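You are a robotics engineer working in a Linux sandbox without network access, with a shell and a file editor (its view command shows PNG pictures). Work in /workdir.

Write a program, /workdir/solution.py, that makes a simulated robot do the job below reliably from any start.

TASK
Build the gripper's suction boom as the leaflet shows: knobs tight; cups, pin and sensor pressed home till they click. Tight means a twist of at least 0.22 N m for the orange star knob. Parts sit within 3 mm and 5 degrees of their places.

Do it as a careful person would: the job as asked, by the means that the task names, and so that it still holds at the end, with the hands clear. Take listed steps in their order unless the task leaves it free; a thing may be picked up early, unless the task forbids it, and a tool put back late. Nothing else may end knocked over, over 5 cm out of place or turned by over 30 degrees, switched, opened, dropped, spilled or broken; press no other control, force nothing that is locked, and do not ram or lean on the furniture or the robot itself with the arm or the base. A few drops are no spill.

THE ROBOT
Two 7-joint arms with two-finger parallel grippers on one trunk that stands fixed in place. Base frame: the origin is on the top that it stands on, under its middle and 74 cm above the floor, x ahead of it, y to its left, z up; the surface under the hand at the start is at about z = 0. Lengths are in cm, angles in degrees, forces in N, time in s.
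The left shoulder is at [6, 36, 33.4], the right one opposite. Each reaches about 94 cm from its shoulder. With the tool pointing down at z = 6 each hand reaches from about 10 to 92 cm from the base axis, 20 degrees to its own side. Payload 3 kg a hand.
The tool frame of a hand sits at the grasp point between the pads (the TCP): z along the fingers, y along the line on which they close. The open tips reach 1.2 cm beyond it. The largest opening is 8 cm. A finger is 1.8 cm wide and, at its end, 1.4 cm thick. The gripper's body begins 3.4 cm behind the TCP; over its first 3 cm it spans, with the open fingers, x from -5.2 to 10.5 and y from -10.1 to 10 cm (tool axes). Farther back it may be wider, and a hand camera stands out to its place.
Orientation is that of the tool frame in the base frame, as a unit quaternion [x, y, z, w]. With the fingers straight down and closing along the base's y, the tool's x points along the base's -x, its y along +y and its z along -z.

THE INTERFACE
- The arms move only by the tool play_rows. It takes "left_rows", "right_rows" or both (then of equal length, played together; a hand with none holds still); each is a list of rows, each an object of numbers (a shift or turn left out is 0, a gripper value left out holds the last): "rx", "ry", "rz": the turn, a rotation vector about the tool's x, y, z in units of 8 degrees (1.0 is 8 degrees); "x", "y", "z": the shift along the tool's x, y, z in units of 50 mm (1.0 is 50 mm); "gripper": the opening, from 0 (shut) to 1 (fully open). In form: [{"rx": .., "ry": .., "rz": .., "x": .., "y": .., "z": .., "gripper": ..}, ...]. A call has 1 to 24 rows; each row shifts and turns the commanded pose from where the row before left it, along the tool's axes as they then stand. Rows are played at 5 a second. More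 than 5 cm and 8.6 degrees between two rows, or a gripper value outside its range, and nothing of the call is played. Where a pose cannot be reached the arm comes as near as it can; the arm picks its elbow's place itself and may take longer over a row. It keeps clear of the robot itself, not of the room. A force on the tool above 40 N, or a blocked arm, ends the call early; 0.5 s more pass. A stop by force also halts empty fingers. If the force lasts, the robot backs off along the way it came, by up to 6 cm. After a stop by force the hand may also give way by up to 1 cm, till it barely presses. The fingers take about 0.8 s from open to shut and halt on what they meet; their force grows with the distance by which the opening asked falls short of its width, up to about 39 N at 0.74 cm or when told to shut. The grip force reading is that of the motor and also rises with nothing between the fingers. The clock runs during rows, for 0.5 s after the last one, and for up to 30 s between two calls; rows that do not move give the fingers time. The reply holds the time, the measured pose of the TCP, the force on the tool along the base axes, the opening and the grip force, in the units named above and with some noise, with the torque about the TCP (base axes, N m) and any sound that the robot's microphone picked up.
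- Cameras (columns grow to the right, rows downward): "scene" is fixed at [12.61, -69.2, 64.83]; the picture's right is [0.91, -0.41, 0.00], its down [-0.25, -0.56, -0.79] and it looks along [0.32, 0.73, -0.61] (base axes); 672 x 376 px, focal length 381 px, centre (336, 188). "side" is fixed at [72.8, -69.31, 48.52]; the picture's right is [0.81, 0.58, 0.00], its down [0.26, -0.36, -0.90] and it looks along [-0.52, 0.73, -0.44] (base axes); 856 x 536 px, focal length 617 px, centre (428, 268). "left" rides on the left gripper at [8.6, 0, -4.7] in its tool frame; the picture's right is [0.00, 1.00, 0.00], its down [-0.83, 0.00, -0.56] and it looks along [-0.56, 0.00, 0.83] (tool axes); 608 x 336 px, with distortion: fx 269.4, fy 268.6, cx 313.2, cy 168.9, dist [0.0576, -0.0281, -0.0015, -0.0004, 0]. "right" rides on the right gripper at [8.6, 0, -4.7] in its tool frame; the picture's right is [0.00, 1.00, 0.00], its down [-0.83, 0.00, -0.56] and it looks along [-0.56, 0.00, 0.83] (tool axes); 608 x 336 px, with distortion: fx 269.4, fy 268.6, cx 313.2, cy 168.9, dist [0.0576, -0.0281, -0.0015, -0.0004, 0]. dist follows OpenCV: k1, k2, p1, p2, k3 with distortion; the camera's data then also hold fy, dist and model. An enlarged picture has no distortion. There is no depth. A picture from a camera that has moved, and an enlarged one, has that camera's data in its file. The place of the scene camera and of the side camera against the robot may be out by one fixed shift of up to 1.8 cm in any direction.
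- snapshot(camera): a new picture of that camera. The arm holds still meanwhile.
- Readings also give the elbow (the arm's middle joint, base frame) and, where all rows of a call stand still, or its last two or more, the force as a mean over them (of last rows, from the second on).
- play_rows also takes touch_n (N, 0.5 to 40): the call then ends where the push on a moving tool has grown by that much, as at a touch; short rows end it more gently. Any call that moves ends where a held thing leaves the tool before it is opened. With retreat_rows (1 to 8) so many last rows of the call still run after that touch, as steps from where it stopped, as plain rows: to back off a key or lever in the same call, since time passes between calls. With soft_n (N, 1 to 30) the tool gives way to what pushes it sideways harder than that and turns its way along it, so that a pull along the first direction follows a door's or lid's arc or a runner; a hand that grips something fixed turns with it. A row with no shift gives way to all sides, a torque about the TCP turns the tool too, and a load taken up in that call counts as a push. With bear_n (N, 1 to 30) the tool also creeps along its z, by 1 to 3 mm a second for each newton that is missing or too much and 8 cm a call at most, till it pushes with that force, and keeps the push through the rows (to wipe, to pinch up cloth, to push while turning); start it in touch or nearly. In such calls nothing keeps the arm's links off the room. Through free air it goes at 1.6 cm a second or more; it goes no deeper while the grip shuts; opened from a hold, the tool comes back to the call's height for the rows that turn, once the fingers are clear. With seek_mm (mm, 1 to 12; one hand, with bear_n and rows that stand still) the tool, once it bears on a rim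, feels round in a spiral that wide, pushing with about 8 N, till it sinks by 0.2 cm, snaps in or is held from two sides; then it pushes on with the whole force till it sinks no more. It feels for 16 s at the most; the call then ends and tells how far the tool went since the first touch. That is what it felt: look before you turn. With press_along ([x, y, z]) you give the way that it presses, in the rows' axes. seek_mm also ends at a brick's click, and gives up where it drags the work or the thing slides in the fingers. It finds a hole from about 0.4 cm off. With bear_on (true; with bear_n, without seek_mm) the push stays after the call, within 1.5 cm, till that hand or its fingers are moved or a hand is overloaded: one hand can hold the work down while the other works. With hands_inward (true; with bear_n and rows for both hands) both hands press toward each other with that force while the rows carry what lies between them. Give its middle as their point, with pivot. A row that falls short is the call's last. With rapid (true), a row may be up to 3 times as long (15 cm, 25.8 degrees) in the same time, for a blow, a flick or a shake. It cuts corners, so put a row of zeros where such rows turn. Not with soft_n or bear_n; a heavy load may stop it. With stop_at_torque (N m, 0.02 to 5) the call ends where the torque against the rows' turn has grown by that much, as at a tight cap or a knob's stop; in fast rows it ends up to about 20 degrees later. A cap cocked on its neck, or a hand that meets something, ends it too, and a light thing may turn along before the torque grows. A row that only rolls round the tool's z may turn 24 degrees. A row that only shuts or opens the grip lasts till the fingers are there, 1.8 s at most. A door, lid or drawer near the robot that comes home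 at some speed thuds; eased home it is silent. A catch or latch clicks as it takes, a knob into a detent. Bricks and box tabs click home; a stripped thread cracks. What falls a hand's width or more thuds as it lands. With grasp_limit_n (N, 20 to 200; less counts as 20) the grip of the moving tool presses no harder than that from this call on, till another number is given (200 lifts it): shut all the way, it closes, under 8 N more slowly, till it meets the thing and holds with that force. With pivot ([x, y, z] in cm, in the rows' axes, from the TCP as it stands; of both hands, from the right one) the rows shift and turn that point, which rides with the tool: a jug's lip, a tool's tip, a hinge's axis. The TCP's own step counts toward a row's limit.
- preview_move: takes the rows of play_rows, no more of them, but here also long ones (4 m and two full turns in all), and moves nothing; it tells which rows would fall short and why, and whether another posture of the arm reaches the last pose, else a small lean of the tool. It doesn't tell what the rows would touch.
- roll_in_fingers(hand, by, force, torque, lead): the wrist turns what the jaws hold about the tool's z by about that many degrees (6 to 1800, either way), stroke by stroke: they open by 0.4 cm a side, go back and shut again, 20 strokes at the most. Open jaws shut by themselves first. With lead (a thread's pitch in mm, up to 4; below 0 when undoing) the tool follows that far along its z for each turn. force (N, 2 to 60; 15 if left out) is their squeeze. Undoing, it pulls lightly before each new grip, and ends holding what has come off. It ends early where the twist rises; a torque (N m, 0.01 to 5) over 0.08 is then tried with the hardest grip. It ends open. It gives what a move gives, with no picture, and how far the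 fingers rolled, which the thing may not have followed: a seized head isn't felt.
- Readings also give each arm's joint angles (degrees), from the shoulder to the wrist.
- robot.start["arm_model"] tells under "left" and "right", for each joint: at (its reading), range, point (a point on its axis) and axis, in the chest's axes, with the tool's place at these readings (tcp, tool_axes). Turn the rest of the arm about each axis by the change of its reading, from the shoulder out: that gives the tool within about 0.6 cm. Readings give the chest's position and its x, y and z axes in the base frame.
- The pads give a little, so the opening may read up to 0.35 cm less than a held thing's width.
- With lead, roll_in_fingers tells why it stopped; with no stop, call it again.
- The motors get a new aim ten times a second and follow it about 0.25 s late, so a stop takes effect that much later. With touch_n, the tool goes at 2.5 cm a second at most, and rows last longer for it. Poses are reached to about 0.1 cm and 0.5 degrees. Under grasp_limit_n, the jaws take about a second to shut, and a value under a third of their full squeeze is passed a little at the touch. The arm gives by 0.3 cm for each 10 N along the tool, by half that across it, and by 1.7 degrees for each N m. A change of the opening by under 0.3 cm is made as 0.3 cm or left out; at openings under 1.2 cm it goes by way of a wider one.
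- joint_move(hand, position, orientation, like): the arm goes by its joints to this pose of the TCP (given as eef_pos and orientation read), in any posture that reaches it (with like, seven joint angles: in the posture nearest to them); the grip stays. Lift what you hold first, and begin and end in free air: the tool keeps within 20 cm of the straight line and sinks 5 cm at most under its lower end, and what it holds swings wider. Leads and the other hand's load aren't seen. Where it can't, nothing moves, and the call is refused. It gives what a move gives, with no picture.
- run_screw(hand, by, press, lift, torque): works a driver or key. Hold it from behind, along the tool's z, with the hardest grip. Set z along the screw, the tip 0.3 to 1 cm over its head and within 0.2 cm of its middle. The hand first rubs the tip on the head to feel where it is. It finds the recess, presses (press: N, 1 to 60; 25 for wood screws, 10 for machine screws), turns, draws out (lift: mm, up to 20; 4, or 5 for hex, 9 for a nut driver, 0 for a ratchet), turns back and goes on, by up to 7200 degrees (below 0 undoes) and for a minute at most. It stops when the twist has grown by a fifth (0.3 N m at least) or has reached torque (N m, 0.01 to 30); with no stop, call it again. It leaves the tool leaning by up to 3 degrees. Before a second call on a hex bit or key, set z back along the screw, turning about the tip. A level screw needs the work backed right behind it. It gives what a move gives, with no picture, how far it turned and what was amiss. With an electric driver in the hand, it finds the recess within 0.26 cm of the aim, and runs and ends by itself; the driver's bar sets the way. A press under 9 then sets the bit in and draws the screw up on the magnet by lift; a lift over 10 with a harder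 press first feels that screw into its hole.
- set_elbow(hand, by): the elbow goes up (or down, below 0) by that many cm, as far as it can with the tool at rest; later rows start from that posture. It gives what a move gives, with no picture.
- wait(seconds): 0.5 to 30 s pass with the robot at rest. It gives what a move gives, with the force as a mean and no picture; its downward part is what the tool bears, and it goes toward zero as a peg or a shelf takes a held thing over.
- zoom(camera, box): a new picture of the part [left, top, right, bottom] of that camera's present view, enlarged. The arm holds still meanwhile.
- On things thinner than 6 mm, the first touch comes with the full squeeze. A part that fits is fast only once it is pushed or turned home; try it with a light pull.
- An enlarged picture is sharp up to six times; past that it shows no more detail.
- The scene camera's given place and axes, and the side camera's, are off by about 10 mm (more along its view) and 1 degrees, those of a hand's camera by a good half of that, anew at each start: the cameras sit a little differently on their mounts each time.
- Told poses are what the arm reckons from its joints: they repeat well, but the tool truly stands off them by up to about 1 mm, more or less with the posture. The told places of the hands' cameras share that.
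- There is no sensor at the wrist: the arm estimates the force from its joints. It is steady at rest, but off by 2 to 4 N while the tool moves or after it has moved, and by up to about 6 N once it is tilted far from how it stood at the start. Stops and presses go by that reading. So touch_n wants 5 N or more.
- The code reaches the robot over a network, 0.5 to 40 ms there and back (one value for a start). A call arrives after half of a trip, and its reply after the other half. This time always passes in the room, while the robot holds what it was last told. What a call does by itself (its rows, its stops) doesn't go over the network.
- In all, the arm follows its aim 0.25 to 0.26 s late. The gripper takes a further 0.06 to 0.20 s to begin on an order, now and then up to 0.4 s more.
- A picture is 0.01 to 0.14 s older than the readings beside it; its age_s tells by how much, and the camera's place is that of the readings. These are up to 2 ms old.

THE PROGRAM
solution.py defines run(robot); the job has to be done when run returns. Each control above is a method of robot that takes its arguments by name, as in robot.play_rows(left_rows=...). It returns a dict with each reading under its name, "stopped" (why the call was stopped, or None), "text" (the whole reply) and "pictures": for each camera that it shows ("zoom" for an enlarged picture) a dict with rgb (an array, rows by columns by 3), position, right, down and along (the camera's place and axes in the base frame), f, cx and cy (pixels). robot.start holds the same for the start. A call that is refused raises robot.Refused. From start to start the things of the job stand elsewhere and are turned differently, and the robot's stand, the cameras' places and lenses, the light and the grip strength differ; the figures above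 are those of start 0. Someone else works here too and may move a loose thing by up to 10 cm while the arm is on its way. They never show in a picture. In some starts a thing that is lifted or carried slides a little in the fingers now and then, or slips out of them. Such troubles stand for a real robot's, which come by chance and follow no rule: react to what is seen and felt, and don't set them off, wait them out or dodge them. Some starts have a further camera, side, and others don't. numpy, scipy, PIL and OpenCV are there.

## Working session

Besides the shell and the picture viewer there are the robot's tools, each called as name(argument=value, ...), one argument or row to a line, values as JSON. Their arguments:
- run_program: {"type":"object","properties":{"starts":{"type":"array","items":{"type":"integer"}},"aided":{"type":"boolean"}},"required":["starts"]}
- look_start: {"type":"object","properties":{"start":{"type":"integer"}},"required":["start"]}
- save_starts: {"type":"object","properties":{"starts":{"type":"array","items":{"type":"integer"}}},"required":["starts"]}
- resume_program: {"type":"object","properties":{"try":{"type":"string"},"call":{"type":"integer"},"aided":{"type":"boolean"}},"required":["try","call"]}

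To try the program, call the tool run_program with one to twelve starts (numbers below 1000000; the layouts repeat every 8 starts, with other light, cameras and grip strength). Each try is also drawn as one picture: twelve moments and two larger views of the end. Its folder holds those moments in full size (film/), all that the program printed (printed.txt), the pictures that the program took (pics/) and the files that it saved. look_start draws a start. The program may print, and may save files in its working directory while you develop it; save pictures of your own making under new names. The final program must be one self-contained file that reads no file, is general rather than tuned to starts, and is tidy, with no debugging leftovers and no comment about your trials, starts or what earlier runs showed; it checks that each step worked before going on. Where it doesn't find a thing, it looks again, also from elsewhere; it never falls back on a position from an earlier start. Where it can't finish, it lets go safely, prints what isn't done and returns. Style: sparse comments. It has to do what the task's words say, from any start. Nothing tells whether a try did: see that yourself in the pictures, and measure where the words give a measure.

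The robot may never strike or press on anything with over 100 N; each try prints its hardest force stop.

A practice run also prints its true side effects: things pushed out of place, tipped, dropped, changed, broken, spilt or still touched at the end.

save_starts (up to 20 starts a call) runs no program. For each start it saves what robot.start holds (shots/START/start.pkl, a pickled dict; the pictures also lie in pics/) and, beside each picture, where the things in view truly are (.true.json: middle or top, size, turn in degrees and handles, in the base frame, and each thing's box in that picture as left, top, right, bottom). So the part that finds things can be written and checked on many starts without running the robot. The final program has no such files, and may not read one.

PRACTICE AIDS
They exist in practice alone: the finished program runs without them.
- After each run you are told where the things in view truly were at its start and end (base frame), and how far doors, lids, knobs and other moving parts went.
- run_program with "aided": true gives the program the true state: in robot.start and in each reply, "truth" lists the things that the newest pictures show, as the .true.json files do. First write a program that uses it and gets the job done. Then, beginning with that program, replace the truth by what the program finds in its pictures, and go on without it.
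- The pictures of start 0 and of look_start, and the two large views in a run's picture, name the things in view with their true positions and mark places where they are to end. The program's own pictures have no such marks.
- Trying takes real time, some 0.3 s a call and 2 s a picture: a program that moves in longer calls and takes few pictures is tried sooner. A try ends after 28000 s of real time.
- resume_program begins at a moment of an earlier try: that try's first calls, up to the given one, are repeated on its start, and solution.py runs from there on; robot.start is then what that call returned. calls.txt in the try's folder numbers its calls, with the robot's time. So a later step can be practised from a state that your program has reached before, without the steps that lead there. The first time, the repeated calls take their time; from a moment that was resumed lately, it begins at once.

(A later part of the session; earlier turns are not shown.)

View /workdir/tmp/a.png

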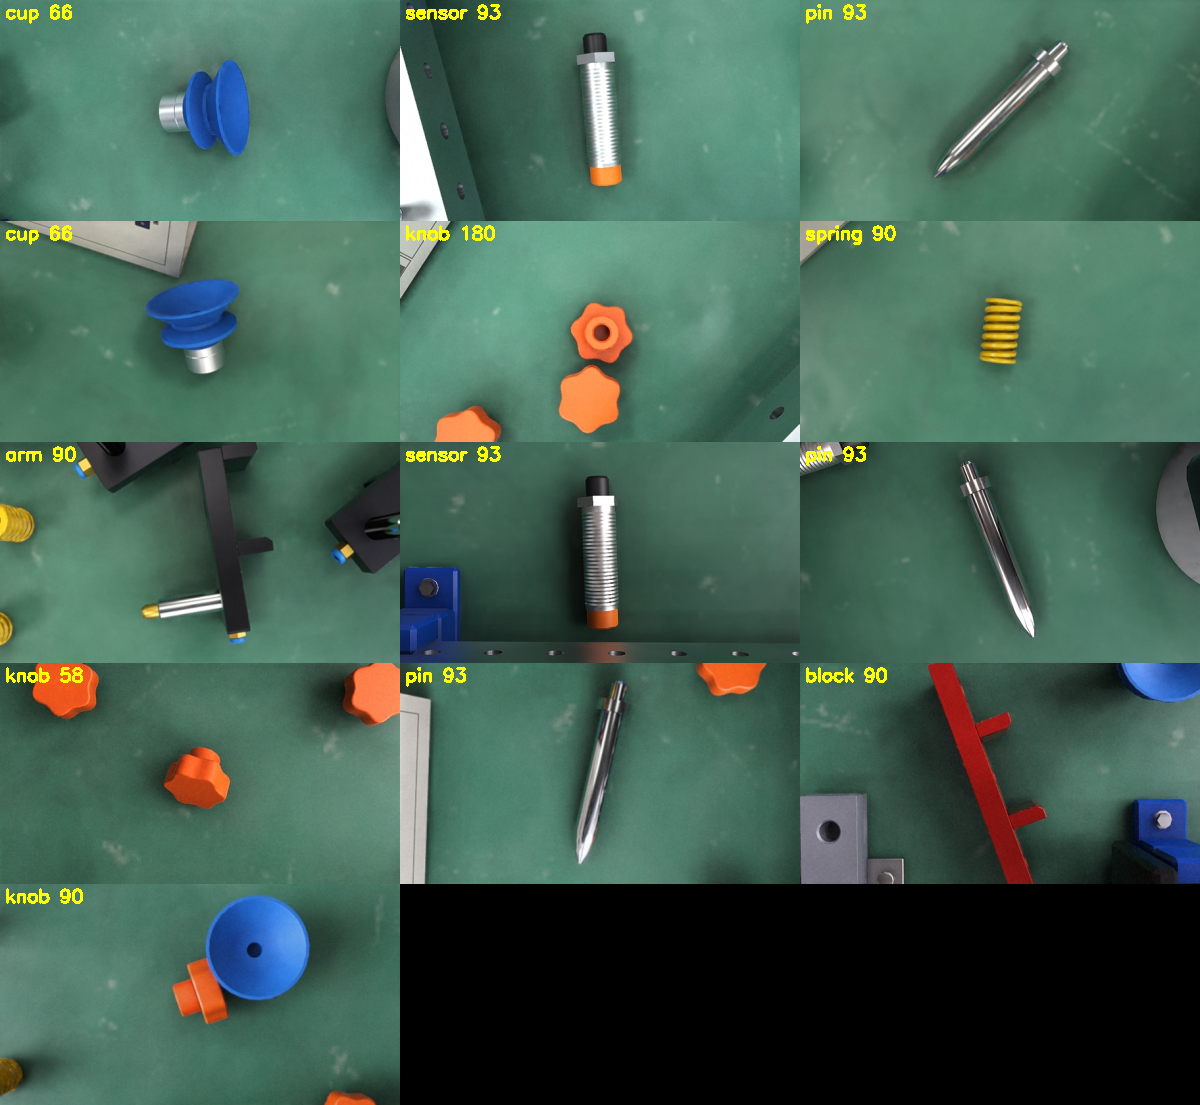

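```bash
cd /workdir && ls dev && wc -l dev/*.py && cat dev/build.sh && cat dev/p1_geom.py
```

```text
base.py
build.sh
cal0.py
cal1.py
dbg.py
ed.py
lg.sh
m1.py
m2.py
mont.py
p1_geom.py
p2_vision.py
p3_motion.py
p4_world.py
p5_plan.py
p6_job.py
rect.py
show.sh
sim.py
t1.py
t10.py
t11.py
t12.py
t13.py
t14.py
t15.py
t16.py
t2.py
t3.py
t4.py
t5.py
t6.py
t7.py
t8.py
t9.py
t_common.py
x1.py
x2.py
x3.py
x4.py
x5.py
x6.py
x7.py
   119 dev/base.py
    32 dev/cal0.py
    36 dev/cal1.py
    72 dev/dbg.py
    10 dev/ed.py
    17 dev/m1.py
    21 dev/m2.py
    23 dev/mont.py
   269 dev/p1_geom.py
   284 dev/p2_vision.py
   169 dev/p3_motion.py
   187 dev/p4_world.py
   269 dev/p5_plan.py
   516 dev/p6_job.py
    19 dev/rect.py
    70 dev/sim.py
    14 dev/t1.py
    47 dev/t10.py
    12 dev/t11.py
    14 dev/t12.py
    22 dev/t13.py
    12 dev/t14.py
    14 dev/t15.py
    17 dev/t16.py
    19 dev/t2.py
     8 dev/t3.py
    10 dev/t4.py
    12 dev/t5.py
    25 dev/t6.py
    19 dev/t7.py
    15 dev/t8.py
    24 dev/t9.py
    40 dev/t_common.py
    12 dev/x1.py
    30 dev/x2.py
    27 dev/x3.py
    34 dev/x4.py
    24 dev/x5.py
    11 dev/x6.py
    37 dev/x7.py
  2612 total
cd /workdir; cat dev/p1_geom.py dev/p2_vision.py dev/p3_motion.py dev/p4_world.py dev/p5_plan.py dev/p6_job.py dev/dbg.py $1 > solution.py; python -m py_compile solution.py
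"""Builds the suction boom: arms and block on the studs, then knobs, springs, cups, sensor and pin.

Lengths are in cm and angles in degrees. Poses are 4 x 4 matrices in the base frame.
"""
import heapq
import math
from collections import Counter, namedtuple
from functools import cached_property, lru_cache
from itertools import islice, product

import cv2
import numpy as np
from scipy.optimize import least_squares
from scipy.spatial import ConvexHull
from scipy.spatial.transform import Rotation


class Trouble(Exception):
    """A step did not work out."""


# ---------------------------------------------------------------- poses

def frame(x=0.0, y=0.0, z=0.0, yaw=0.0, pitch=0.0):
    a, b = math.radians(yaw), math.radians(pitch)
    ca, sa, cb, sb = math.cos(a), math.sin(a), math.cos(b), math.sin(b)
    return np.array([[ca * cb, -sa, ca * sb, x], [sa * cb, ca, sa * sb, y], [-sb, 0, cb, z], [0, 0, 0, 1.0]])


def pose_of(position, axes):
    pose = np.eye(4)
    pose[:3, :3], pose[:3, 3] = axes, position
    return pose


def twist(delta):
    """The pose of a shift and a rotation vector."""
    return pose_of(delta[:3], Rotation.from_rotvec(delta[3:], degrees=True).as_matrix())


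def inverse(pose):
    return pose_of(-pose[:3, :3].T @ pose[:3, 3], pose[:3, :3].T)


def carried(pose, points):
    return np.asarray(points, float) @ pose[:3, :3].T + pose[:3, 3]


def shifted(pose, x=0.0, y=0.0, z=0.0):
    return frame(x, y, z) @ pose


def turn_between(a, b):
    return Rotation.from_matrix(a[:3, :3].T @ b[:3, :3]).as_rotvec(degrees=True)


def gap(a, b):
    return float(np.linalg.norm(a[:3, 3] - b[:3, 3]))


def lean(pose):
    """Angle between the pose's z axis and the vertical line."""
    return math.degrees(math.acos(min(1.0, abs(pose[2, 2]))))


def wrap(angle):
    return (angle + 180) % 360 - 180


DOWN = frame(pitch=180)


# ---------------------------------------------------------------- shapes

# An upright prism with half sides hu and hv, grown by a radius that runs from r0 to r1.
Piece = namedtuple('Piece', 'u v z0 z1 hu hv r0 r1 lobes colour')


def box(u0, u1, v0, v1, z0, z1, colour=None):
    return Piece((u0 + u1) / 2, (v0 + v1) / 2, z0, z1, (u1 - u0) / 2, (v1 - v0) / 2, 0, 0, 0, colour)


def rod(r0, r1, z0, z1, colour=None, u=0, v=0, lobes=0):
    return Piece(u, v, z0, z1, 0, 0, r0, r1, lobes, colour)


def hole(radius, z, u=0, v=0):
    return rod(radius, radius, z, z, None, u, v)


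def saddle(u0, u1, colour):
    return (box(u0, u1, -1.8, 1.8, 1.8, 3.0, colour), box(-2.8, -2.1, -1.8, 1.8, 0, 1.8, colour),
            box(2.1, 2.8, -1.8, 1.8, 0, 1.8, colour), hole(0.52, 3.0))


PITCH = 2.75
HOLES = [k * PITCH for k in range(-8, 9) if k % 4 != 2]
STUDS = [6 * PITCH, 2 * PITCH, -2 * PITCH, -6 * PITCH]
SHAPES = {
    'boom': (box(-2, 2, -23.5, 23.5, 3, 7, 'grey'), box(-2, 2, 23.5, 24.3, 3, 7, 'orange'),
             box(-3.4, 3.4, -24.5, -23.5, 1.6, 8.4, 'black'),
             *(box(-3, 3, v - 1.6, v + 1.6, 0, 5.3, 'blue') for v in (-21, 21)),
             *(box(-5, 5, v - 1.3, v + 1.3, 0, 0.8, 'blue') for v in (-21, 21)),
             *(rod(0.4, 0.4, 7, 9, v=v) for v in STUDS), *(hole(0.35, 7, v=v) for v in HOLES)),
    'leaflet': (box(0, 0.4, -21, 21, 0, 30, 'grey'),),
    'rack': (box(-5, 5, -1.6, 1.6, 0, 1.6, 'grey'), box(-1.1, 1.1, -3.8, 3.8, 0, 0.4, 'grey')),
    'strip': (box(-1.5, 1.5, -5, 5, 0, 0.8),),
    'arm': (*saddle(-2.8, 6.55, 'black'), rod(0.6, 0.6, 3, 6.25, u=5), rod(0.38, 0.28, 6.25, 7.25, 'yellow', u=5),
            box(6.55, 7.33, -0.45, 0.45, 2.0, 2.8)),
    'block': (*saddle(-6.4, 6.4, 'red'), hole(0.6, 3.0, u=-5), hole(0.75, 3.0, u=5),
              box(-3.45, -2.35, -1.15, 1.15, 3.0, 3.0, 'grey'), box(2.35, 3.45, -1.4, 1.4, 3.0, 3.0, 'grey')),
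    'knob': (rod(0.89, 0.89, 0.06, 1.18, 'orange'), rod(1.56, 1.56, 1.18, 2.35, 'orange', lobes=0.14)),
    'spring': (rod(1.0, 1.0, 0.04, 3.26, 'yellow'), hole(0.65, 3.26)),
    'cup': (rod(1.11, 1.11, 0.05, 1.5), rod(1.1, 2.08, 1.5, 2.1, 'blue'), rod(2.08, 2.08, 2.1, 2.31, 'blue'),
            rod(2.08, 1.42, 2.31, 2.75, 'blue'), rod(1.42, 1.42, 2.75, 2.94, 'blue'), rod(1.42, 2.5, 2.94, 4.06, 'blue')),
    'pin': (rod(0.5, 0.5, 0, 1.1), rod(1.0, 1.0, 1.1, 1.58), rod(0.7, 0.7, 1.58, 8.8), rod(0.7, 0.3, 8.8, 10.1)),
    'sensor': (rod(0.63, 0.63, 0, 1.1), rod(1.08, 1.08, 1.1, 1.64), rod(0.9, 0.9, 1.64, 7.03, 'grey'),
               rod(0.85, 0.85, 7.03, 8.0, 'orange')),
    'base': (rod(10, 9, 0, 6), rod(8, 8, 6, 20), rod(8, 13, 20, 26), rod(13, 13, 26, 42)),
    'pole': (rod(6, 6, 0, 70),),
    'fence': (box(-40, 45, 0, 0.1, 0, 90),),
}


FINGER = (box(-0.9, 0.9, 0, 1.4, -1.0, 1.2), box(-1.0, 1.0, 0.8, 2.1, -1.9, -1.0), box(-1.05, 1.05, 1.0, 2.6, -3.4, -1.9))
BODY = (box(-1.6, 1.6, -10.2, 10.2, -5, -3.4), box(-2.1, 2.1, -10.4, 10.4, -7.5, -5),
        box(-3.2, 3.2, -10.4, 10.4, -10.5, -7.5), box(-5.9, -3.6, -1.6, 1.6, -9, -4.5),
        box(7, 11.2, -2.2, 2.2, -8.6, -4.5), box(9, 10.7, -2.2, 2.2, -4.5, -3.5),
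        box(2, 7.3, -1, 1, -10, -6.5), rod(5.5, 5.5, -26, -10.5))


def radius_at(piece, z, u, v):
    share = np.clip((z - piece.z0) / max(piece.z1 - piece.z0, 1e-6), 0, 1)
    radius = piece.r0 + (piece.r1 - piece.r0) * share
    return radius + piece.lobes * np.cos(6 * np.arctan2(v, u)) if piece.lobes else radius


def outside(a, b):
    return np.hypot(np.maximum(a, 0), np.maximum(b, 0)) + np.minimum(np.maximum(a, b), 0)


def piece_distance(piece, points):
    u, v, z = points[..., 0] - piece.u, points[..., 1] - piece.v, points[..., 2]
    flat = outside(np.abs(u) - piece.hu, np.abs(v) - piece.hv) - radius_at(piece, z, u, v)
    return outside(flat, np.maximum(piece.z0 - z, z - piece.z1))


def rim(piece, z, spacing):
    """Points round the piece at height z, and the outline's direction at each."""
    if piece.hu:
        corners = np.array([[1, 1], [-1, 1], [-1, -1], [1, -1], [1, 1]]) * (piece.hu, piece.hv)
        flat, along = [], []
        for a, b in zip(corners, corners[1:]):
            count = math.ceil(np.linalg.norm(b - a) / spacing)
            flat.append(a + np.outer(np.arange(count) + 0.5, b - a) / count)
            along.append(np.tile(b - a, (count, 1)))
        flat, along = np.vstack(flat), np.vstack(along)
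    else:
        angles = np.linspace(0, 2 * np.pi, max(8, math.ceil(7 * max(piece.r0, piece.r1) / spacing)), endpoint=False)
        flat = np.c_[np.cos(angles), np.sin(angles)]
        flat = flat * np.reshape(radius_at(piece, z, *flat.T), (-1, 1))
        along = np.roll(flat, -1, 0) - np.roll(flat, 1, 0)
    level = np.zeros(len(flat))
    return np.c_[flat + (piece.u, piece.v), level + z], np.c_[along, level]


@lru_cache(None)
def skin(piece, spacing):
    """Points all over the piece's surface."""
    reach = max(piece.r0, piece.r1)
    us, vs, zs = (np.linspace(-half, half, math.ceil(2 * half / spacing) + 1)
                  for half in (piece.hu + reach, piece.hv + reach, (piece.z1 - piece.z0) / 2))
    face = np.stack(np.meshgrid(us + piece.u, vs + piece.v, (piece.z0, piece.z1)), -1).reshape(-1, 3)
    walls = [rim(piece, z + (piece.z0 + piece.z1) / 2, spacing)[0] for z in zs]
    return np.vstack([face[piece_distance(piece, face) < 1e-6], *walls])


@lru_cache(None)
def surface(pieces, spacing):
    return np.vstack([skin(piece, spacing) for piece in pieces])


@lru_cache(None)
def bounds(pieces):
    points = surface(pieces, 1.0)
    return points.min(0) - 0.1, points.max(0) + 0.1


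def solid_distance(pieces, points):
    return np.min([piece_distance(piece, points) for piece in pieces if piece.z1 > piece.z0], 0)


class Thing:
    def __init__(self, kind, pose, pieces=None, marks=None):
        self.kind, self.pose, self.marks = kind, pose, marks
        self.pieces = pieces or SHAPES[kind]

    def at(self, pose):
        return Thing(self.kind, pose, self.pieces, self.marks)

    def points(self, spacing=0.6):
        return carried(self.pose, surface(self.pieces, spacing))

    def middle(self):
        return carried(self.pose, surface(self.pieces, 0.6).mean(0))


def fingers(tool, opening):
    return [Thing('finger', tool @ frame(yaw=yaw) @ frame(0, opening / 2), FINGER) for yaw in (0, 180)]


def distance(things, points, cap=3.0):
    """Signed distance from each point to the nearest of the things, up to cap."""
    flat = points.reshape(-1, 3)
    result = np.full(len(flat), cap)
    for thing in things:
        low, high = bounds(thing.pieces)
        local = carried(inverse(thing.pose), flat)
        near = np.flatnonzero(((local > low - cap) & (local < high + cap)).all(1))
        if len(near):
            result[near] = np.minimum(result[near], solid_distance(thing.pieces, local[near]))
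    return result.reshape(points.shape[:-1])


def extent(things):
    return max(np.ptp(bounds(thing.pieces), axis=0).max() for thing in things)


FAR = 2.5


@lru_cache(None)
def field(pieces):
    """A grid of distances round the pieces: its corner, step and values, and the corners of the pieces' hull."""
    low, high = bounds(pieces)
    step = float(np.prod(high - low + 2 * FAR) / 1.5e6) ** (1 / 3)
    axes = [np.arange(a - FAR, b + FAR + step, step, dtype=np.float32) for a, b in zip(low, high)]
    values = np.minimum(solid_distance(pieces, np.stack(np.meshgrid(*axes, indexing='ij'), -1)), FAR)
    points = surface(pieces, 1.5)
    return low - FAR, step, values, points[ConvexHull(points).vertices]


class Obstacles:
    """Points on the things that a hand and its load have to keep clear of."""

    def __init__(self, things):
        self.things = things
        cloud = np.vstack([thing.points(0.5 if extent([thing]) < 25 or thing.kind == 'boom' else 1.2) for thing in things])
        self.cloud = np.ascontiguousarray(cloud[np.argsort(cloud[:, 1])].T, np.float32)

    def spare(self, pieces, poses, table=True):
        """The least distance between the pieces at any of the poses and the things or the table."""
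        corner, step, values, hull = field(pieces)
        poses = np.asarray(poses, np.float32)
        hull = (hull @ poses[:, :3, :3].transpose(0, 2, 1) + poses[:, None, :3, 3]).reshape(-1, 3)
        low, high = hull.min(0) - FAR, hull.max(0) + FAR
        near = self.cloud[:, slice(*np.searchsorted(self.cloud[1], (low[1], high[1])))]
        near = near[:, (near[0] > low[0]) & (near[0] < high[0]) & (near[2] > low[2]) & (near[2] < high[2])]
        local = poses[:, :3, :3].transpose(0, 2, 1) @ (near - poses[:, :3, 3:])
        cells = ((local - np.float32(corner[:, None])) / np.float32(step) + 0.5).astype(np.int32)
        cells = np.ravel_multi_index(cells.transpose(1, 0, 2), values.shape, mode='clip')
        return float(values.take(cells).min(initial=min(FAR, low[2] + FAR) if table else FAR))

    def room(self, poses, opening):
        """The least distance that the hand has to spare at these poses, less a margin."""
        poses = np.asarray(poses)
        tips = np.vstack([poses @ finger.pose for finger in fingers(np.eye(4), opening)])
        least = self.spare(FINGER, tips) - 0.15
        return least if least < 0 else min(least, self.spare(BODY, poses) - 0.45)
```

```bash
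cd /workdir && cat dev/p2_vision.py
```

```text
# ---------------------------------------------------------------- pictures

HUES = {'red': (-3, 11), 'orange': (22, 12), 'yellow': (56, 22), 'blue': (222, 26)}
RAY_STEPS = np.r_[np.geomspace(0.006, 0.3, 28), np.linspace(0.32, 0.9, 30)]


def ramp(value, low, high):
    return np.clip((value - low) / (high - low), 0, 1)


class Picture:
    """An undistorted picture of a hand camera with its colour and edge maps."""

    def __init__(self, data, hand, tool, opening):
        self.rgb, self.f = data['rgb'], data['f']
        self.centre = np.array([data['cx'], data['cy']], float)
        self.size = np.array(self.rgb.shape[1::-1])
        self.hand, self.tool = hand, tool
        self.fingers = fingers(tool, opening)
        self.maps = {}

    @property
    def camera(self):
        return self.tool @ self.hand.mount

    def project(self, points, camera=None):
        local = carried(inverse(self.camera if camera is None else camera), points)
        return local[..., :2] / np.maximum(local[..., 2:], 0.1) * self.f + self.centre

    def on_level(self, pixels, z):
        eye = self.camera
        rays = np.c_[(np.atleast_2d(pixels) - self.centre) / self.f, np.ones(len(np.atleast_2d(pixels)))] @ eye[:3, :3].T
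        return eye[:3, 3] + rays * (z - eye[2, 3]) / np.minimum(rays[:, 2:], -0.05)

    def shows(self, points, things):
        """Which of the points lie in the picture with none of the things in front."""
        pixels = self.project(points)
        seen = ((pixels > 3) & (pixels < self.size - 4)).all(1)
        rays = points[seen, None] + (self.camera[:3, 3] - points[seen, None]) * RAY_STEPS[:, None]
        seen[seen] = distance([*self.fingers, *things], rays, 0.0).min(1, initial=0) > -0.02
        return seen

    def colour(self, name, blur=0):
        """How surely each pixel has that colour, from 0 to 1."""
        if (name, blur) in self.maps:
            return self.maps[name, blur]
        if blur:
            value = cv2.GaussianBlur(self.colour(name), (0, 0), blur)
        else:
            rgb = cv2.GaussianBlur(self.rgb.astype(np.float32), (0, 0), 0.9)
            hue, saturation, bright = cv2.split(cv2.cvtColor(rgb, cv2.COLOR_RGB2HSV))
            red, green, blue = cv2.split(np.log(rgb + 12))
            greenness = green - (red + blue) / 2
            if name in HUES:
                middle, half = HUES[name]
                value = ramp(np.abs(wrap(hue - middle)), half + 4, half - 4) * ramp(bright, 20, 40)
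                value *= ramp(saturation, 0.5, 0.62) if name == 'blue' else ramp(saturation, 0.28, 0.45)
            else:
                value = ramp(greenness, 0.17, 0.09) * ramp(saturation * bright, 85, 55) * ramp(red - blue, 0.6, 0.4)
                value *= ramp(bright, 150, 100) if name == 'black' else ramp(bright, 35, 70)
        self.maps[name, blur] = value
        return value

    def slopes(self, blur):
        """Colour gradients, scaled so that every clear edge peaks at about 1."""
        if ('slopes', blur) not in self.maps:
            smooth = cv2.GaussianBlur(np.sqrt(self.rgb.astype(np.float32) + 4), (0, 0), blur)
            gx, gy = (cv2.Sobel(smooth, -1, k, 1 - k, scale=(blur + 0.6) / 8) for k in (1, 0))
            peak = cv2.dilate(np.sqrt((gx ** 2 + gy ** 2).sum(2)), np.ones((2 * blur + 7, 2 * blur + 7)))
            gain = 1 / np.sqrt(cv2.blur(peak, (3, 3)) ** 2 + 0.5 ** 2)[..., None]
            self.maps['slopes', blur] = gx * gain, gy * gain
        return self.maps['slopes', blur]

    def silhouette(self, things, grow):
        mask = np.zeros(self.rgb.shape[:2], np.uint8)
        for thing in things:
            for piece in thing.pieces:
                points = carried(thing.pose, skin(piece, 1.0))
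                points = points[carried(inverse(self.camera), points)[:, 2] > 1]
                if len(points):
                    cv2.fillConvexPoly(mask, cv2.convexHull(self.project(points).round().astype(np.int32)), 1)
        return cv2.dilate(mask, np.ones((2 * grow + 1, 2 * grow + 1), np.uint8)) > 0


def sample(image, pixels, beyond=0.0):
    return cv2.remap(image, pixels.astype(np.float32), None, cv2.INTER_LINEAR, borderValue=beyond)


def edges_of(thing, eye, spacing):
    """Points and directions of the thing's edges and of its outline as seen from eye."""
    if thing.marks:
        return carried(thing.pose, thing.marks[0]), thing.marks[1] @ thing.pose[:3, :3].T
    eye = carried(inverse(thing.pose), eye)
    points, directions = [], []
    for piece in thing.pieces:
        for z in {piece.z0, piece.z1}:
            ring, along = rim(piece, z, spacing)
            for other in thing.pieces:
                if piece.hu and other.hu and other.colour == piece.colour and other is not piece:
                    apart = piece_distance(other, ring) > 0.01
                    ring, along = ring[apart], along[apart]
            points.append(ring)
            directions.append(along)
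        height = piece.z1 - piece.z0
        if height and not piece.lobes:
            if piece.hu:
                feet = tops = [(a * piece.hu, b * piece.hv) for a in (-1, 1) for b in (-1, 1)]
            else:
                u, v = eye[0] - piece.u, eye[1] - piece.v
                cosine = (piece.r0 + (piece.r1 - piece.r0) * (eye[2] - piece.z0) / height) / (math.hypot(u, v) + 1e-6)
                angles = [math.atan2(v, u) + s * math.acos(cosine) for s in (-1, 1)] if abs(cosine) < 1 else []
                feet, tops = ([(r * math.cos(a), r * math.sin(a)) for a in angles] for r in (piece.r0, piece.r1))
            count = math.ceil(height / spacing)
            for foot, top in zip(feet, tops):
                foot, top = np.r_[foot, piece.z0], np.r_[top, piece.z1]
                points.append(foot + (piece.u, piece.v, 0) + np.outer(np.arange(count) + 0.5, top - foot) / count)
                directions.append(np.tile(top - foot, (count, 1)))
    directions = np.vstack(directions) @ thing.pose[:3, :3].T
    return carried(thing.pose, np.vstack(points)), directions / np.linalg.norm(directions, axis=1, keepdims=True)


def marked(thing, picture):
    """The thing with the edges that the picture shows on it in place of those of its shape."""
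    points = np.vstack([thing.points(0.06), edges_of(thing, picture.camera[:3, 3], 0.03)[0]])
    points = points[np.random.default_rng(0).permutation(len(points))[:30000]]
    gx, gy = (sample(slope, picture.project(points)[None])[0] for slope in picture.slopes(1))
    xx, xy, yy = (gx * gx).sum(1), (gx * gy).sum(1), (gy * gy).sum(1)
    strong = np.flatnonzero(np.hypot(xx - yy, 2 * xy) > 0.5)
    strong = strong[picture.shows(points[strong], [thing])][:400]
    angles = np.arctan2(2 * xy, xx - yy)[strong] / 2
    along = np.c_[-np.sin(angles), np.cos(angles)] @ picture.camera[:3, :2].T
    return Thing(thing.kind, thing.pose, marks=(carried(inverse(thing.pose), points[strong]), along @ thing.pose[:3, :3]))


@lru_cache(None)
def paint(pieces, spacing):
    """For each colour, points just under the surface of the pieces that have it."""
    result = {}
    for piece in pieces:
        if piece.colour and piece.z1 > piece.z0:
            inset = min(0.15, (piece.z1 - piece.z0) / 3)
            core = piece._replace(z0=piece.z0 + inset, z1=piece.z1 - inset, **{
                name: getattr(piece, name) - inset for name in ('hu', 'hv', 'r0', 'r1') if getattr(piece, name)})
            points = skin(core, spacing)
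            for mark in pieces:
                if mark.z1 == mark.z0:
                    points = points[piece_distance(mark._replace(z0=-9, z1=99), points) > 0.05]
            result.setdefault(piece.colour, []).append(points)
    return {colour: np.vstack(points) for colour, points in result.items()}


class Template:
    """The edges and colours that a picture should show of some things."""

    def __init__(self, picture, things, others):
        self.picture = picture
        everything = [*things, *others]
        spacing = round(0.08 * math.sqrt(extent(things)), 2)
        points, directions = map(np.vstack, zip(*(edges_of(t, picture.camera[:3, 3], spacing) for t in things)))
        seen = picture.shows(points, everything)
        self.edges, self.directions = points[seen], directions[seen]
        self.colours, self.count, self.grain = [], 0, 2.5 * spacing
        for thing in things:
            for colour, points in paint(thing.pieces, self.grain).items():
                points = carried(thing.pose, points)
                rest = tuple(piece for piece in thing.pieces if piece.colour != colour and piece.z1 > piece.z0)
                cover = [t for t in everything if t is not thing] + ([Thing('', thing.pose, rest)] if rest else [])
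                points = points[picture.shows(points, cover)]
                if len(points):
                    self.colours.append((colour, points))
                    self.count += len(points)
        self.length = len(self.edges) * spacing
        self.scale = picture.f / np.linalg.norm(things[0].middle() - picture.camera[:3, 3])

    def match(self, motions, blur):
        """For each motion of the things, the shares of edge and of colour that the picture bears out."""
        picture = self.picture
        poses = (inverse(picture.camera) @ motions).astype(np.float32)

        def pixels(points):
            local = points.astype(np.float32) @ poses[:, :3, :3].transpose(0, 2, 1) + poses[:, None, :3, 3]
            return local[..., :2] / np.maximum(local[..., 2:], 0.1) * np.float32(picture.f) + np.float32(picture.centre)

        at = pixels(self.edges)
        along = pixels(self.edges + 0.1 * self.directions) - at
        along /= np.linalg.norm(along, axis=2, keepdims=True) + 1e-6
        gx, gy = (sample(slope, at) for slope in picture.slopes(blur))
        across = np.linalg.norm(gx * along[..., 1:] - gy * along[..., :1], axis=2)
        strength = np.maximum(across - np.linalg.norm(gx * along[..., :1] + gy * along[..., 1:], axis=2), 0)
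        edge = (strength ** 1.5).mean(1)
        if not self.count:
            return edge, edge * 0 + 1
        return edge, sum(sample(picture.colour(c, blur), pixels(p)).sum(1) for c, p in self.colours) / self.count


Fit = namedtuple('Fit', 'motion edge colour length')


def fit(things, pictures, others, spread, pivot=None, rounds=10, tries=250):
    """Finds the rigid motion of the things, within spread about the pivot, that matches the pictures best."""
    pivot = frame(*things[0].middle()) if pivot is None else pivot
    spread = np.array(spread, float)
    free = np.flatnonzero(spread)
    lever = spread * np.repeat([1, math.radians(extent(things) / 3)], 3)
    rng = np.random.default_rng(0)

    def motions(draws):
        deltas = np.zeros((len(draws), 6))
        deltas[:, free] = draws * spread[free]
        result = np.tile(np.eye(4), (len(draws), 1, 1))
        result[:, :3, :3] = Rotation.from_rotvec(deltas[:, 3:], degrees=True).as_matrix()
        result[:, :3, 3] = deltas[:, :3]
        return pivot @ result @ inverse(pivot)

    mean, cover = np.zeros(len(free)), np.eye(len(free))
    for step in range(rounds):
        if step in (0, rounds // 2):
            start = motions(mean[None])[0]
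            moved = [thing.at(start @ thing.pose) for thing in things]
            templates = [Template(picture, moved, others) for picture in pictures]
            templates = [t for t in templates if len(t.edges) > 8]
            if not templates:
                return Fit(start, 0.0, 0.0, 0.0)
            weights = np.array([t.length for t in templates]) / sum(t.length for t in templates)
        draws = rng.multivariate_normal(mean, cover, tries * (2 if step == 0 else 1))
        draws[0] = mean
        trial = motions(draws) @ inverse(start)
        wander = (np.sqrt(np.diag(cover)) * lever[free]).max() * min(1.0, 2.5 - 2.5 * (step + 1) / rounds)
        score = -0.004 * (draws ** 2).sum(1)
        for template, weight in zip(templates, weights):
            blur = min((1, 2, 4, 8), key=lambda b: abs(b - 0.35 * wander * template.scale))
            edge, colour = template.match(trial, blur)
            score += weight * (edge + (0.6 if step < rounds // 2 else 0.2) * colour)
        best = draws[np.argsort(-score)[:tries // 10]]
        cover = 0.25 * cover + 0.9 * np.cov(best.T).reshape(cover.shape) + 0.3 * np.outer(*[best.mean(0) - mean] * 2)
        mean = best.mean(0)
    motion = motions(mean[None])
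    edge, colour = weights @ np.array([t.match(motion @ inverse(start), 1) for t in templates])[..., 0]
    return Fit(motion[0], float(edge), float(colour), sum(t.length for t in templates))


GRID = 0.4
AREA = (4, 70, -66, 74)


def sightings(thing, colour, pictures, known, yaws, least):
    """Poses on the table where the pictures, less the known things, have a patch of the thing's colour and form."""
    points = carried(thing.pose, paint(thing.pieces, GRID / 2)[colour])
    xs, ys = np.arange(*AREA[:2], GRID), np.arange(*AREA[2:], GRID)
    cells = np.stack(np.meshgrid(xs, ys, np.percentile(points[:, 2], 75), indexing='ij'), -1)[:, :, 0]
    total, count = np.zeros((2, len(xs), len(ys)), np.float32)
    for picture in pictures:
        pixels = picture.project(cells)
        valid = sample(1 - picture.silhouette([*picture.fingers, *known], 1).astype(np.float32), pixels)
        valid *= ((pixels > 0) & (pixels < picture.size - 1)).all(2)
        total += valid * sample(picture.colour(colour), pixels)
        count += valid
    share = total / np.maximum(count, 0.5)
    half = math.ceil(np.abs(points[:, :2]).max() * 1.2 / GRID) + 5
    scores = []
    for yaw in yaws:
        body = np.zeros((2 * half + 1, 2 * half + 1), np.float32)
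        body[tuple(np.round(carried(frame(yaw=yaw), points)[:, :2] / GRID).astype(int).T + half)] = 1
        halo = cv2.dilate(body, np.ones((7, 7))) - cv2.dilate(body, np.ones((3, 3)))
        scores.append(cv2.filter2D(share, -1, body / body.sum() - 0.8 * halo / halo.sum(), borderType=cv2.BORDER_CONSTANT))
    best = np.max(scores, 0)
    peaks = np.argwhere((best >= cv2.dilate(best, np.ones((7, 7)))) & (best > least))
    peaks = sorted(peaks, key=lambda peak: -best[tuple(peak)])
    turn = np.argmax(scores, 0)
    return [(float(best[i, j]), frame(xs[i], ys[j], 0, yaws[turn[i, j]]) @ thing.pose) for i, j in peaks]


def dark_spots(picture, width):
    """Middles of the dark round spots that are about width pixels wide."""
    grey = cv2.GaussianBlur(picture.rgb.astype(np.float32).mean(2), (0, 0), 0.7)
    size = int(1.2 * width) * 2 + 1
    ground = cv2.morphologyEx(grey, cv2.MORPH_CLOSE, cv2.getStructuringElement(cv2.MORPH_ELLIPSE, (size, size)))
    _, _, stats, middles = cv2.connectedComponentsWithStats((grey < 0.55 * ground).astype(np.uint8))
    left, top, wide, high, area = stats.T
    good = (area > 0.3 * width ** 2) & (area < 1.6 * width ** 2) & (area > 0.66 * wide * high)
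    good &= (left > 1) & (top > 1) & (left + wide < picture.size[0] - 1) & (top + high < picture.size[1] - 1)
    return middles[good]
```

```bash
cd /workdir && cat dev/p3_motion.py
```

```text
# ---------------------------------------------------------------- one arm

FULL_OPENING = 8.0
CAMERA_TILT = 34.0
WRIST, WRIST_OFFSET = 20.7, 8.8
SHOULDER_BULGE = (0, -4, 0)


def axes_of(data):
    u, _, v = np.linalg.svd(np.c_[data['right'], data['down'], data['along']])
    return u @ v


def between(a, b, step, swing=8.0):
    """Poses on the straight way from a to b, without a."""
    turn = turn_between(a, b)
    count = max(1, math.ceil(gap(a, b) / step - 1e-6), math.ceil(np.linalg.norm(turn) / swing - 1e-6))
    return [pose_of(a[:3, 3] + share * (b[:3, 3] - a[:3, 3]), (a @ twist(np.r_[0, 0, 0, share * turn]))[:3, :3])
            for share in np.arange(1, count + 1) / count]


def through(poses, step, swing=8.0):
    return [pose for a, b in zip(poses, poses[1:]) for pose in between(a, b, step, swing)]


class Hand:
    def __init__(self, robot, side):
        self.robot, self.side = robot, side
        self.outward = 1 if side == 'left' else -1
        self.reply = robot.start
        shoulders = {name: np.add(robot.start['chest position'], robot.start['arm_model'][name]['point'][0])
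                     for name in ('left', 'right')}
        self.shoulder = shoulders.pop(side).tolist()
        self.neighbour = (shoulders.popitem()[1] + SHOULDER_BULGE).tolist()
        self.lens = robot.start['pictures'][side]
        self.told_mount = inverse(self.pose) @ pose_of(self.lens['position'], axes_of(self.lens))
        self.mount = self.told_mount
        self.aim = self.pose
        self.load = self.origin = self.look = None
        self.sounds = []

    def reading(self, name):
        return self.reply[f'{self.side}_{name}']

    @property
    def pose(self):
        return pose_of(self.reading('eef_pos'), Rotation.from_quat(self.reading('orientation')).as_matrix())

    @property
    def opening(self):
        return self.reading('opening')

    def rows(self, poses):
        """Rows to the poses, in the steps of 0.01 cm and 0.01 degrees that the robot takes, and the pose where they end."""
        rows, end = [], self.aim
        for pose in poses:
            step = np.r_[carried(inverse(end), pose[:3, 3]), turn_between(end, pose)].round(2)
            rows.append(dict(zip(('x', 'y', 'z', 'rx', 'ry', 'rz'), (step / (5, 5, 5, 8, 8, 8)).tolist())))
            end = end @ twist(step)
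        return rows, end

    def play(self, poses, opening=None, rest=1, **options):
        """Plays the poses as rows and tells whether they ran to their end."""
        poses = [*poses, *[poses[-1]] * rest]
        for first in range(0, len(poses), 24):
            rows, end = self.rows(poses[first:first + 24])
            if opening is not None and first == 0:
                rows[0]['gripper'] = min(1.0, opening / FULL_OPENING)
            self.reply = self.robot.play_rows(**{self.side + '_rows': rows}, **options)
            self.sounds += self.reply.get('heard', '').replace(',', ' ').split()
            pose = self.pose
            if self.reply['stopped'] or 'out of reach' in self.reply['text']:
                self.aim = pose
                return False
            self.aim = end
        return True

    def go(self, poses, step=3.0, **options):
        """Moves through free air, and corrects the reckoning of the commanded pose by the measured one."""
        if not self.play(through([self.aim, *poses], step), **options):
            raise Trouble(f"the {self.side} hand was stopped: {self.reply['stopped'] or 'out of reach'}")
        error = np.r_[carried(inverse(self.aim), self.pose[:3, 3]), turn_between(self.aim, self.pose)]
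        self.aim = self.aim @ twist(0.3 * error)

    def feel(self, pose, step, force=6.0):
        """Moves toward the pose and tells whether the hand met something."""
        return not self.play(between(self.aim, pose, step), rest=0, touch_n=force)

    def grip(self, opening, **options):
        self.play([self.aim], opening, rest=2, **options)

    def raise_elbow(self):
        """Brings the elbow back over the arm when it has swung out sideways."""
        ahead = (carried(self.pose, (0, 0, -WRIST)) - self.shoulder)[:2]
        x, y, _ = np.subtract(self.reading('elbow'), self.shoulder)
        if abs(x * ahead[1] - y * ahead[0]) > 10 * np.linalg.norm(ahead):
            self.reply = self.robot.set_elbow(hand=self.side, by=25)

    def reaches(self, poses):
        picks = np.unique(np.linspace(0, len(poses) - 1, 24).round().astype(int))
        try:
            reply = self.robot.preview_move(**{self.side + '_rows': self.rows([poses[k] for k in picks])[0]})
        except self.robot.Refused:
            return False
        return 'fall short' not in reply['text']

    def bearing(self, pose):
        """The pose's heading from the shoulder, and the tool's roll against that heading."""
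        (xx, yx, _, x), (xy, yy, _, y) = pose[:2].tolist()
        heading = math.degrees(math.atan2(y - self.shoulder[1], x - self.shoulder[0]))
        middle = -45 * self.outward
        return heading, middle + wrap(math.degrees(math.atan2(-xy - yx, yy - xx)) - heading - middle)

    def polar(self, pose):
        """Radius, heading and height about the shoulder, and the tool's roll and lean against that heading."""
        heading, roll = self.bearing(pose)
        up = frame(yaw=-heading)[:3, :3] @ -pose[:3, 2]
        swing = np.array([-up[1], up[0]]) * math.degrees(math.acos(np.clip(up[2], -1, 1))) / (math.hypot(*up[:2]) + 1e-12)
        return np.array([math.dist(pose[:2, 3], self.shoulder[:2]), heading, pose[2, 3], roll, *swing])

    def from_polar(self, radius, heading, z, roll=0.0, swing_x=0.0, swing_y=0.0):
        return frame(*self.shoulder[:2], z, heading) @ twist([radius, 0, 0, swing_x, swing_y, 0]) @ frame(yaw=roll) @ DOWN

    def arc(self, a, b):
        """Poses from a to b that keep off the shoulder and inside the range of the last joint."""
        start, end = self.polar(a), self.polar(b)
        change = np.abs(end - start)
        count = math.ceil(max(gap(a, b) / 5, (change[1] + change[3] + change[4:].sum()) / 15, 1))
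        return [self.from_polar(*(start + (end - start) * k / count)) for k in range(1, count)] + [b]

    def strain(self, pose):
        """How awkward the pose is for the arm; infinite where it is out of the question."""
        heading, roll = self.bearing(pose)
        cos, sin = math.cos(math.radians(heading)), math.sin(math.radians(heading))
        (dx, x), (dy, y), (dz, z) = pose[:3, 2:].tolist()
        outward = dx * cos + dy * sin
        offset = WRIST_OFFSET / (math.hypot(dz, outward) + 1e-9)
        wrist = (x - WRIST * dx + offset * dz * cos, y - WRIST * dy + offset * dz * sin, z - WRIST * dz - offset * outward)
        span = math.dist(wrist, self.shoulder)
        roll = abs(roll + 45 * self.outward)
        apart = math.dist(wrist, self.neighbour)
        if not 16.5 < span < 71 or roll > 160 or abs(heading) > 110 or apart < 18.5:
            return math.inf
        return (max(0, 23 - span) * 0.6 + max(0, span - 58) * 0.15 + max(0, roll - 115) * 0.06 + roll * 0.002
                + max(0, -heading * self.outward - 70) * 0.1 + max(0, 23 - apart) * 0.8)

    def picture(self, things=None, border=1.0):
        """A picture of the things, enlarged, or of the whole view."""
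        size = np.array(self.lens['rgb'].shape[1::-1], float)
        middle, half = size / 2, size / 2
        if things:
            local = carried(inverse(self.pose @ self.mount), np.vstack([thing.points(1.0) for thing in things]))
            depth = np.maximum(local[:, 2:], 3.0)
            pixels = local[:, :2] / depth * self.lens['f'] + (self.lens['cx'], self.lens['cy'])
            pad = border * self.lens['f'] / np.median(depth)
            low, high = np.clip([pixels.min(0) - pad, pixels.max(0) + pad], 0, size)
            half = size / 2 * np.clip(((high - low) / size).max(), 0.2, 1)
            middle = np.clip((low + high) / 2, half, size - half)
        reply = self.robot.zoom(camera=self.side, box=np.r_[middle - half, middle + half].round().astype(int).tolist())
        data = reply['pictures']['zoom']
        tool = pose_of(self.reading('eef_pos'), axes_of(data) @ self.told_mount[:3, :3].T)
        return Picture(data, self, tool, self.opening)

    def viewing(self, point, span, yaw, tilt=-CAMERA_TILT):
        """The tool pose from which the camera looks at the point."""
        pose = frame(yaw=yaw, pitch=-tilt) @ DOWN
        return shifted(pose, *(np.asarray(point) - carried(pose @ self.mount, (0, 0, span))))
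```

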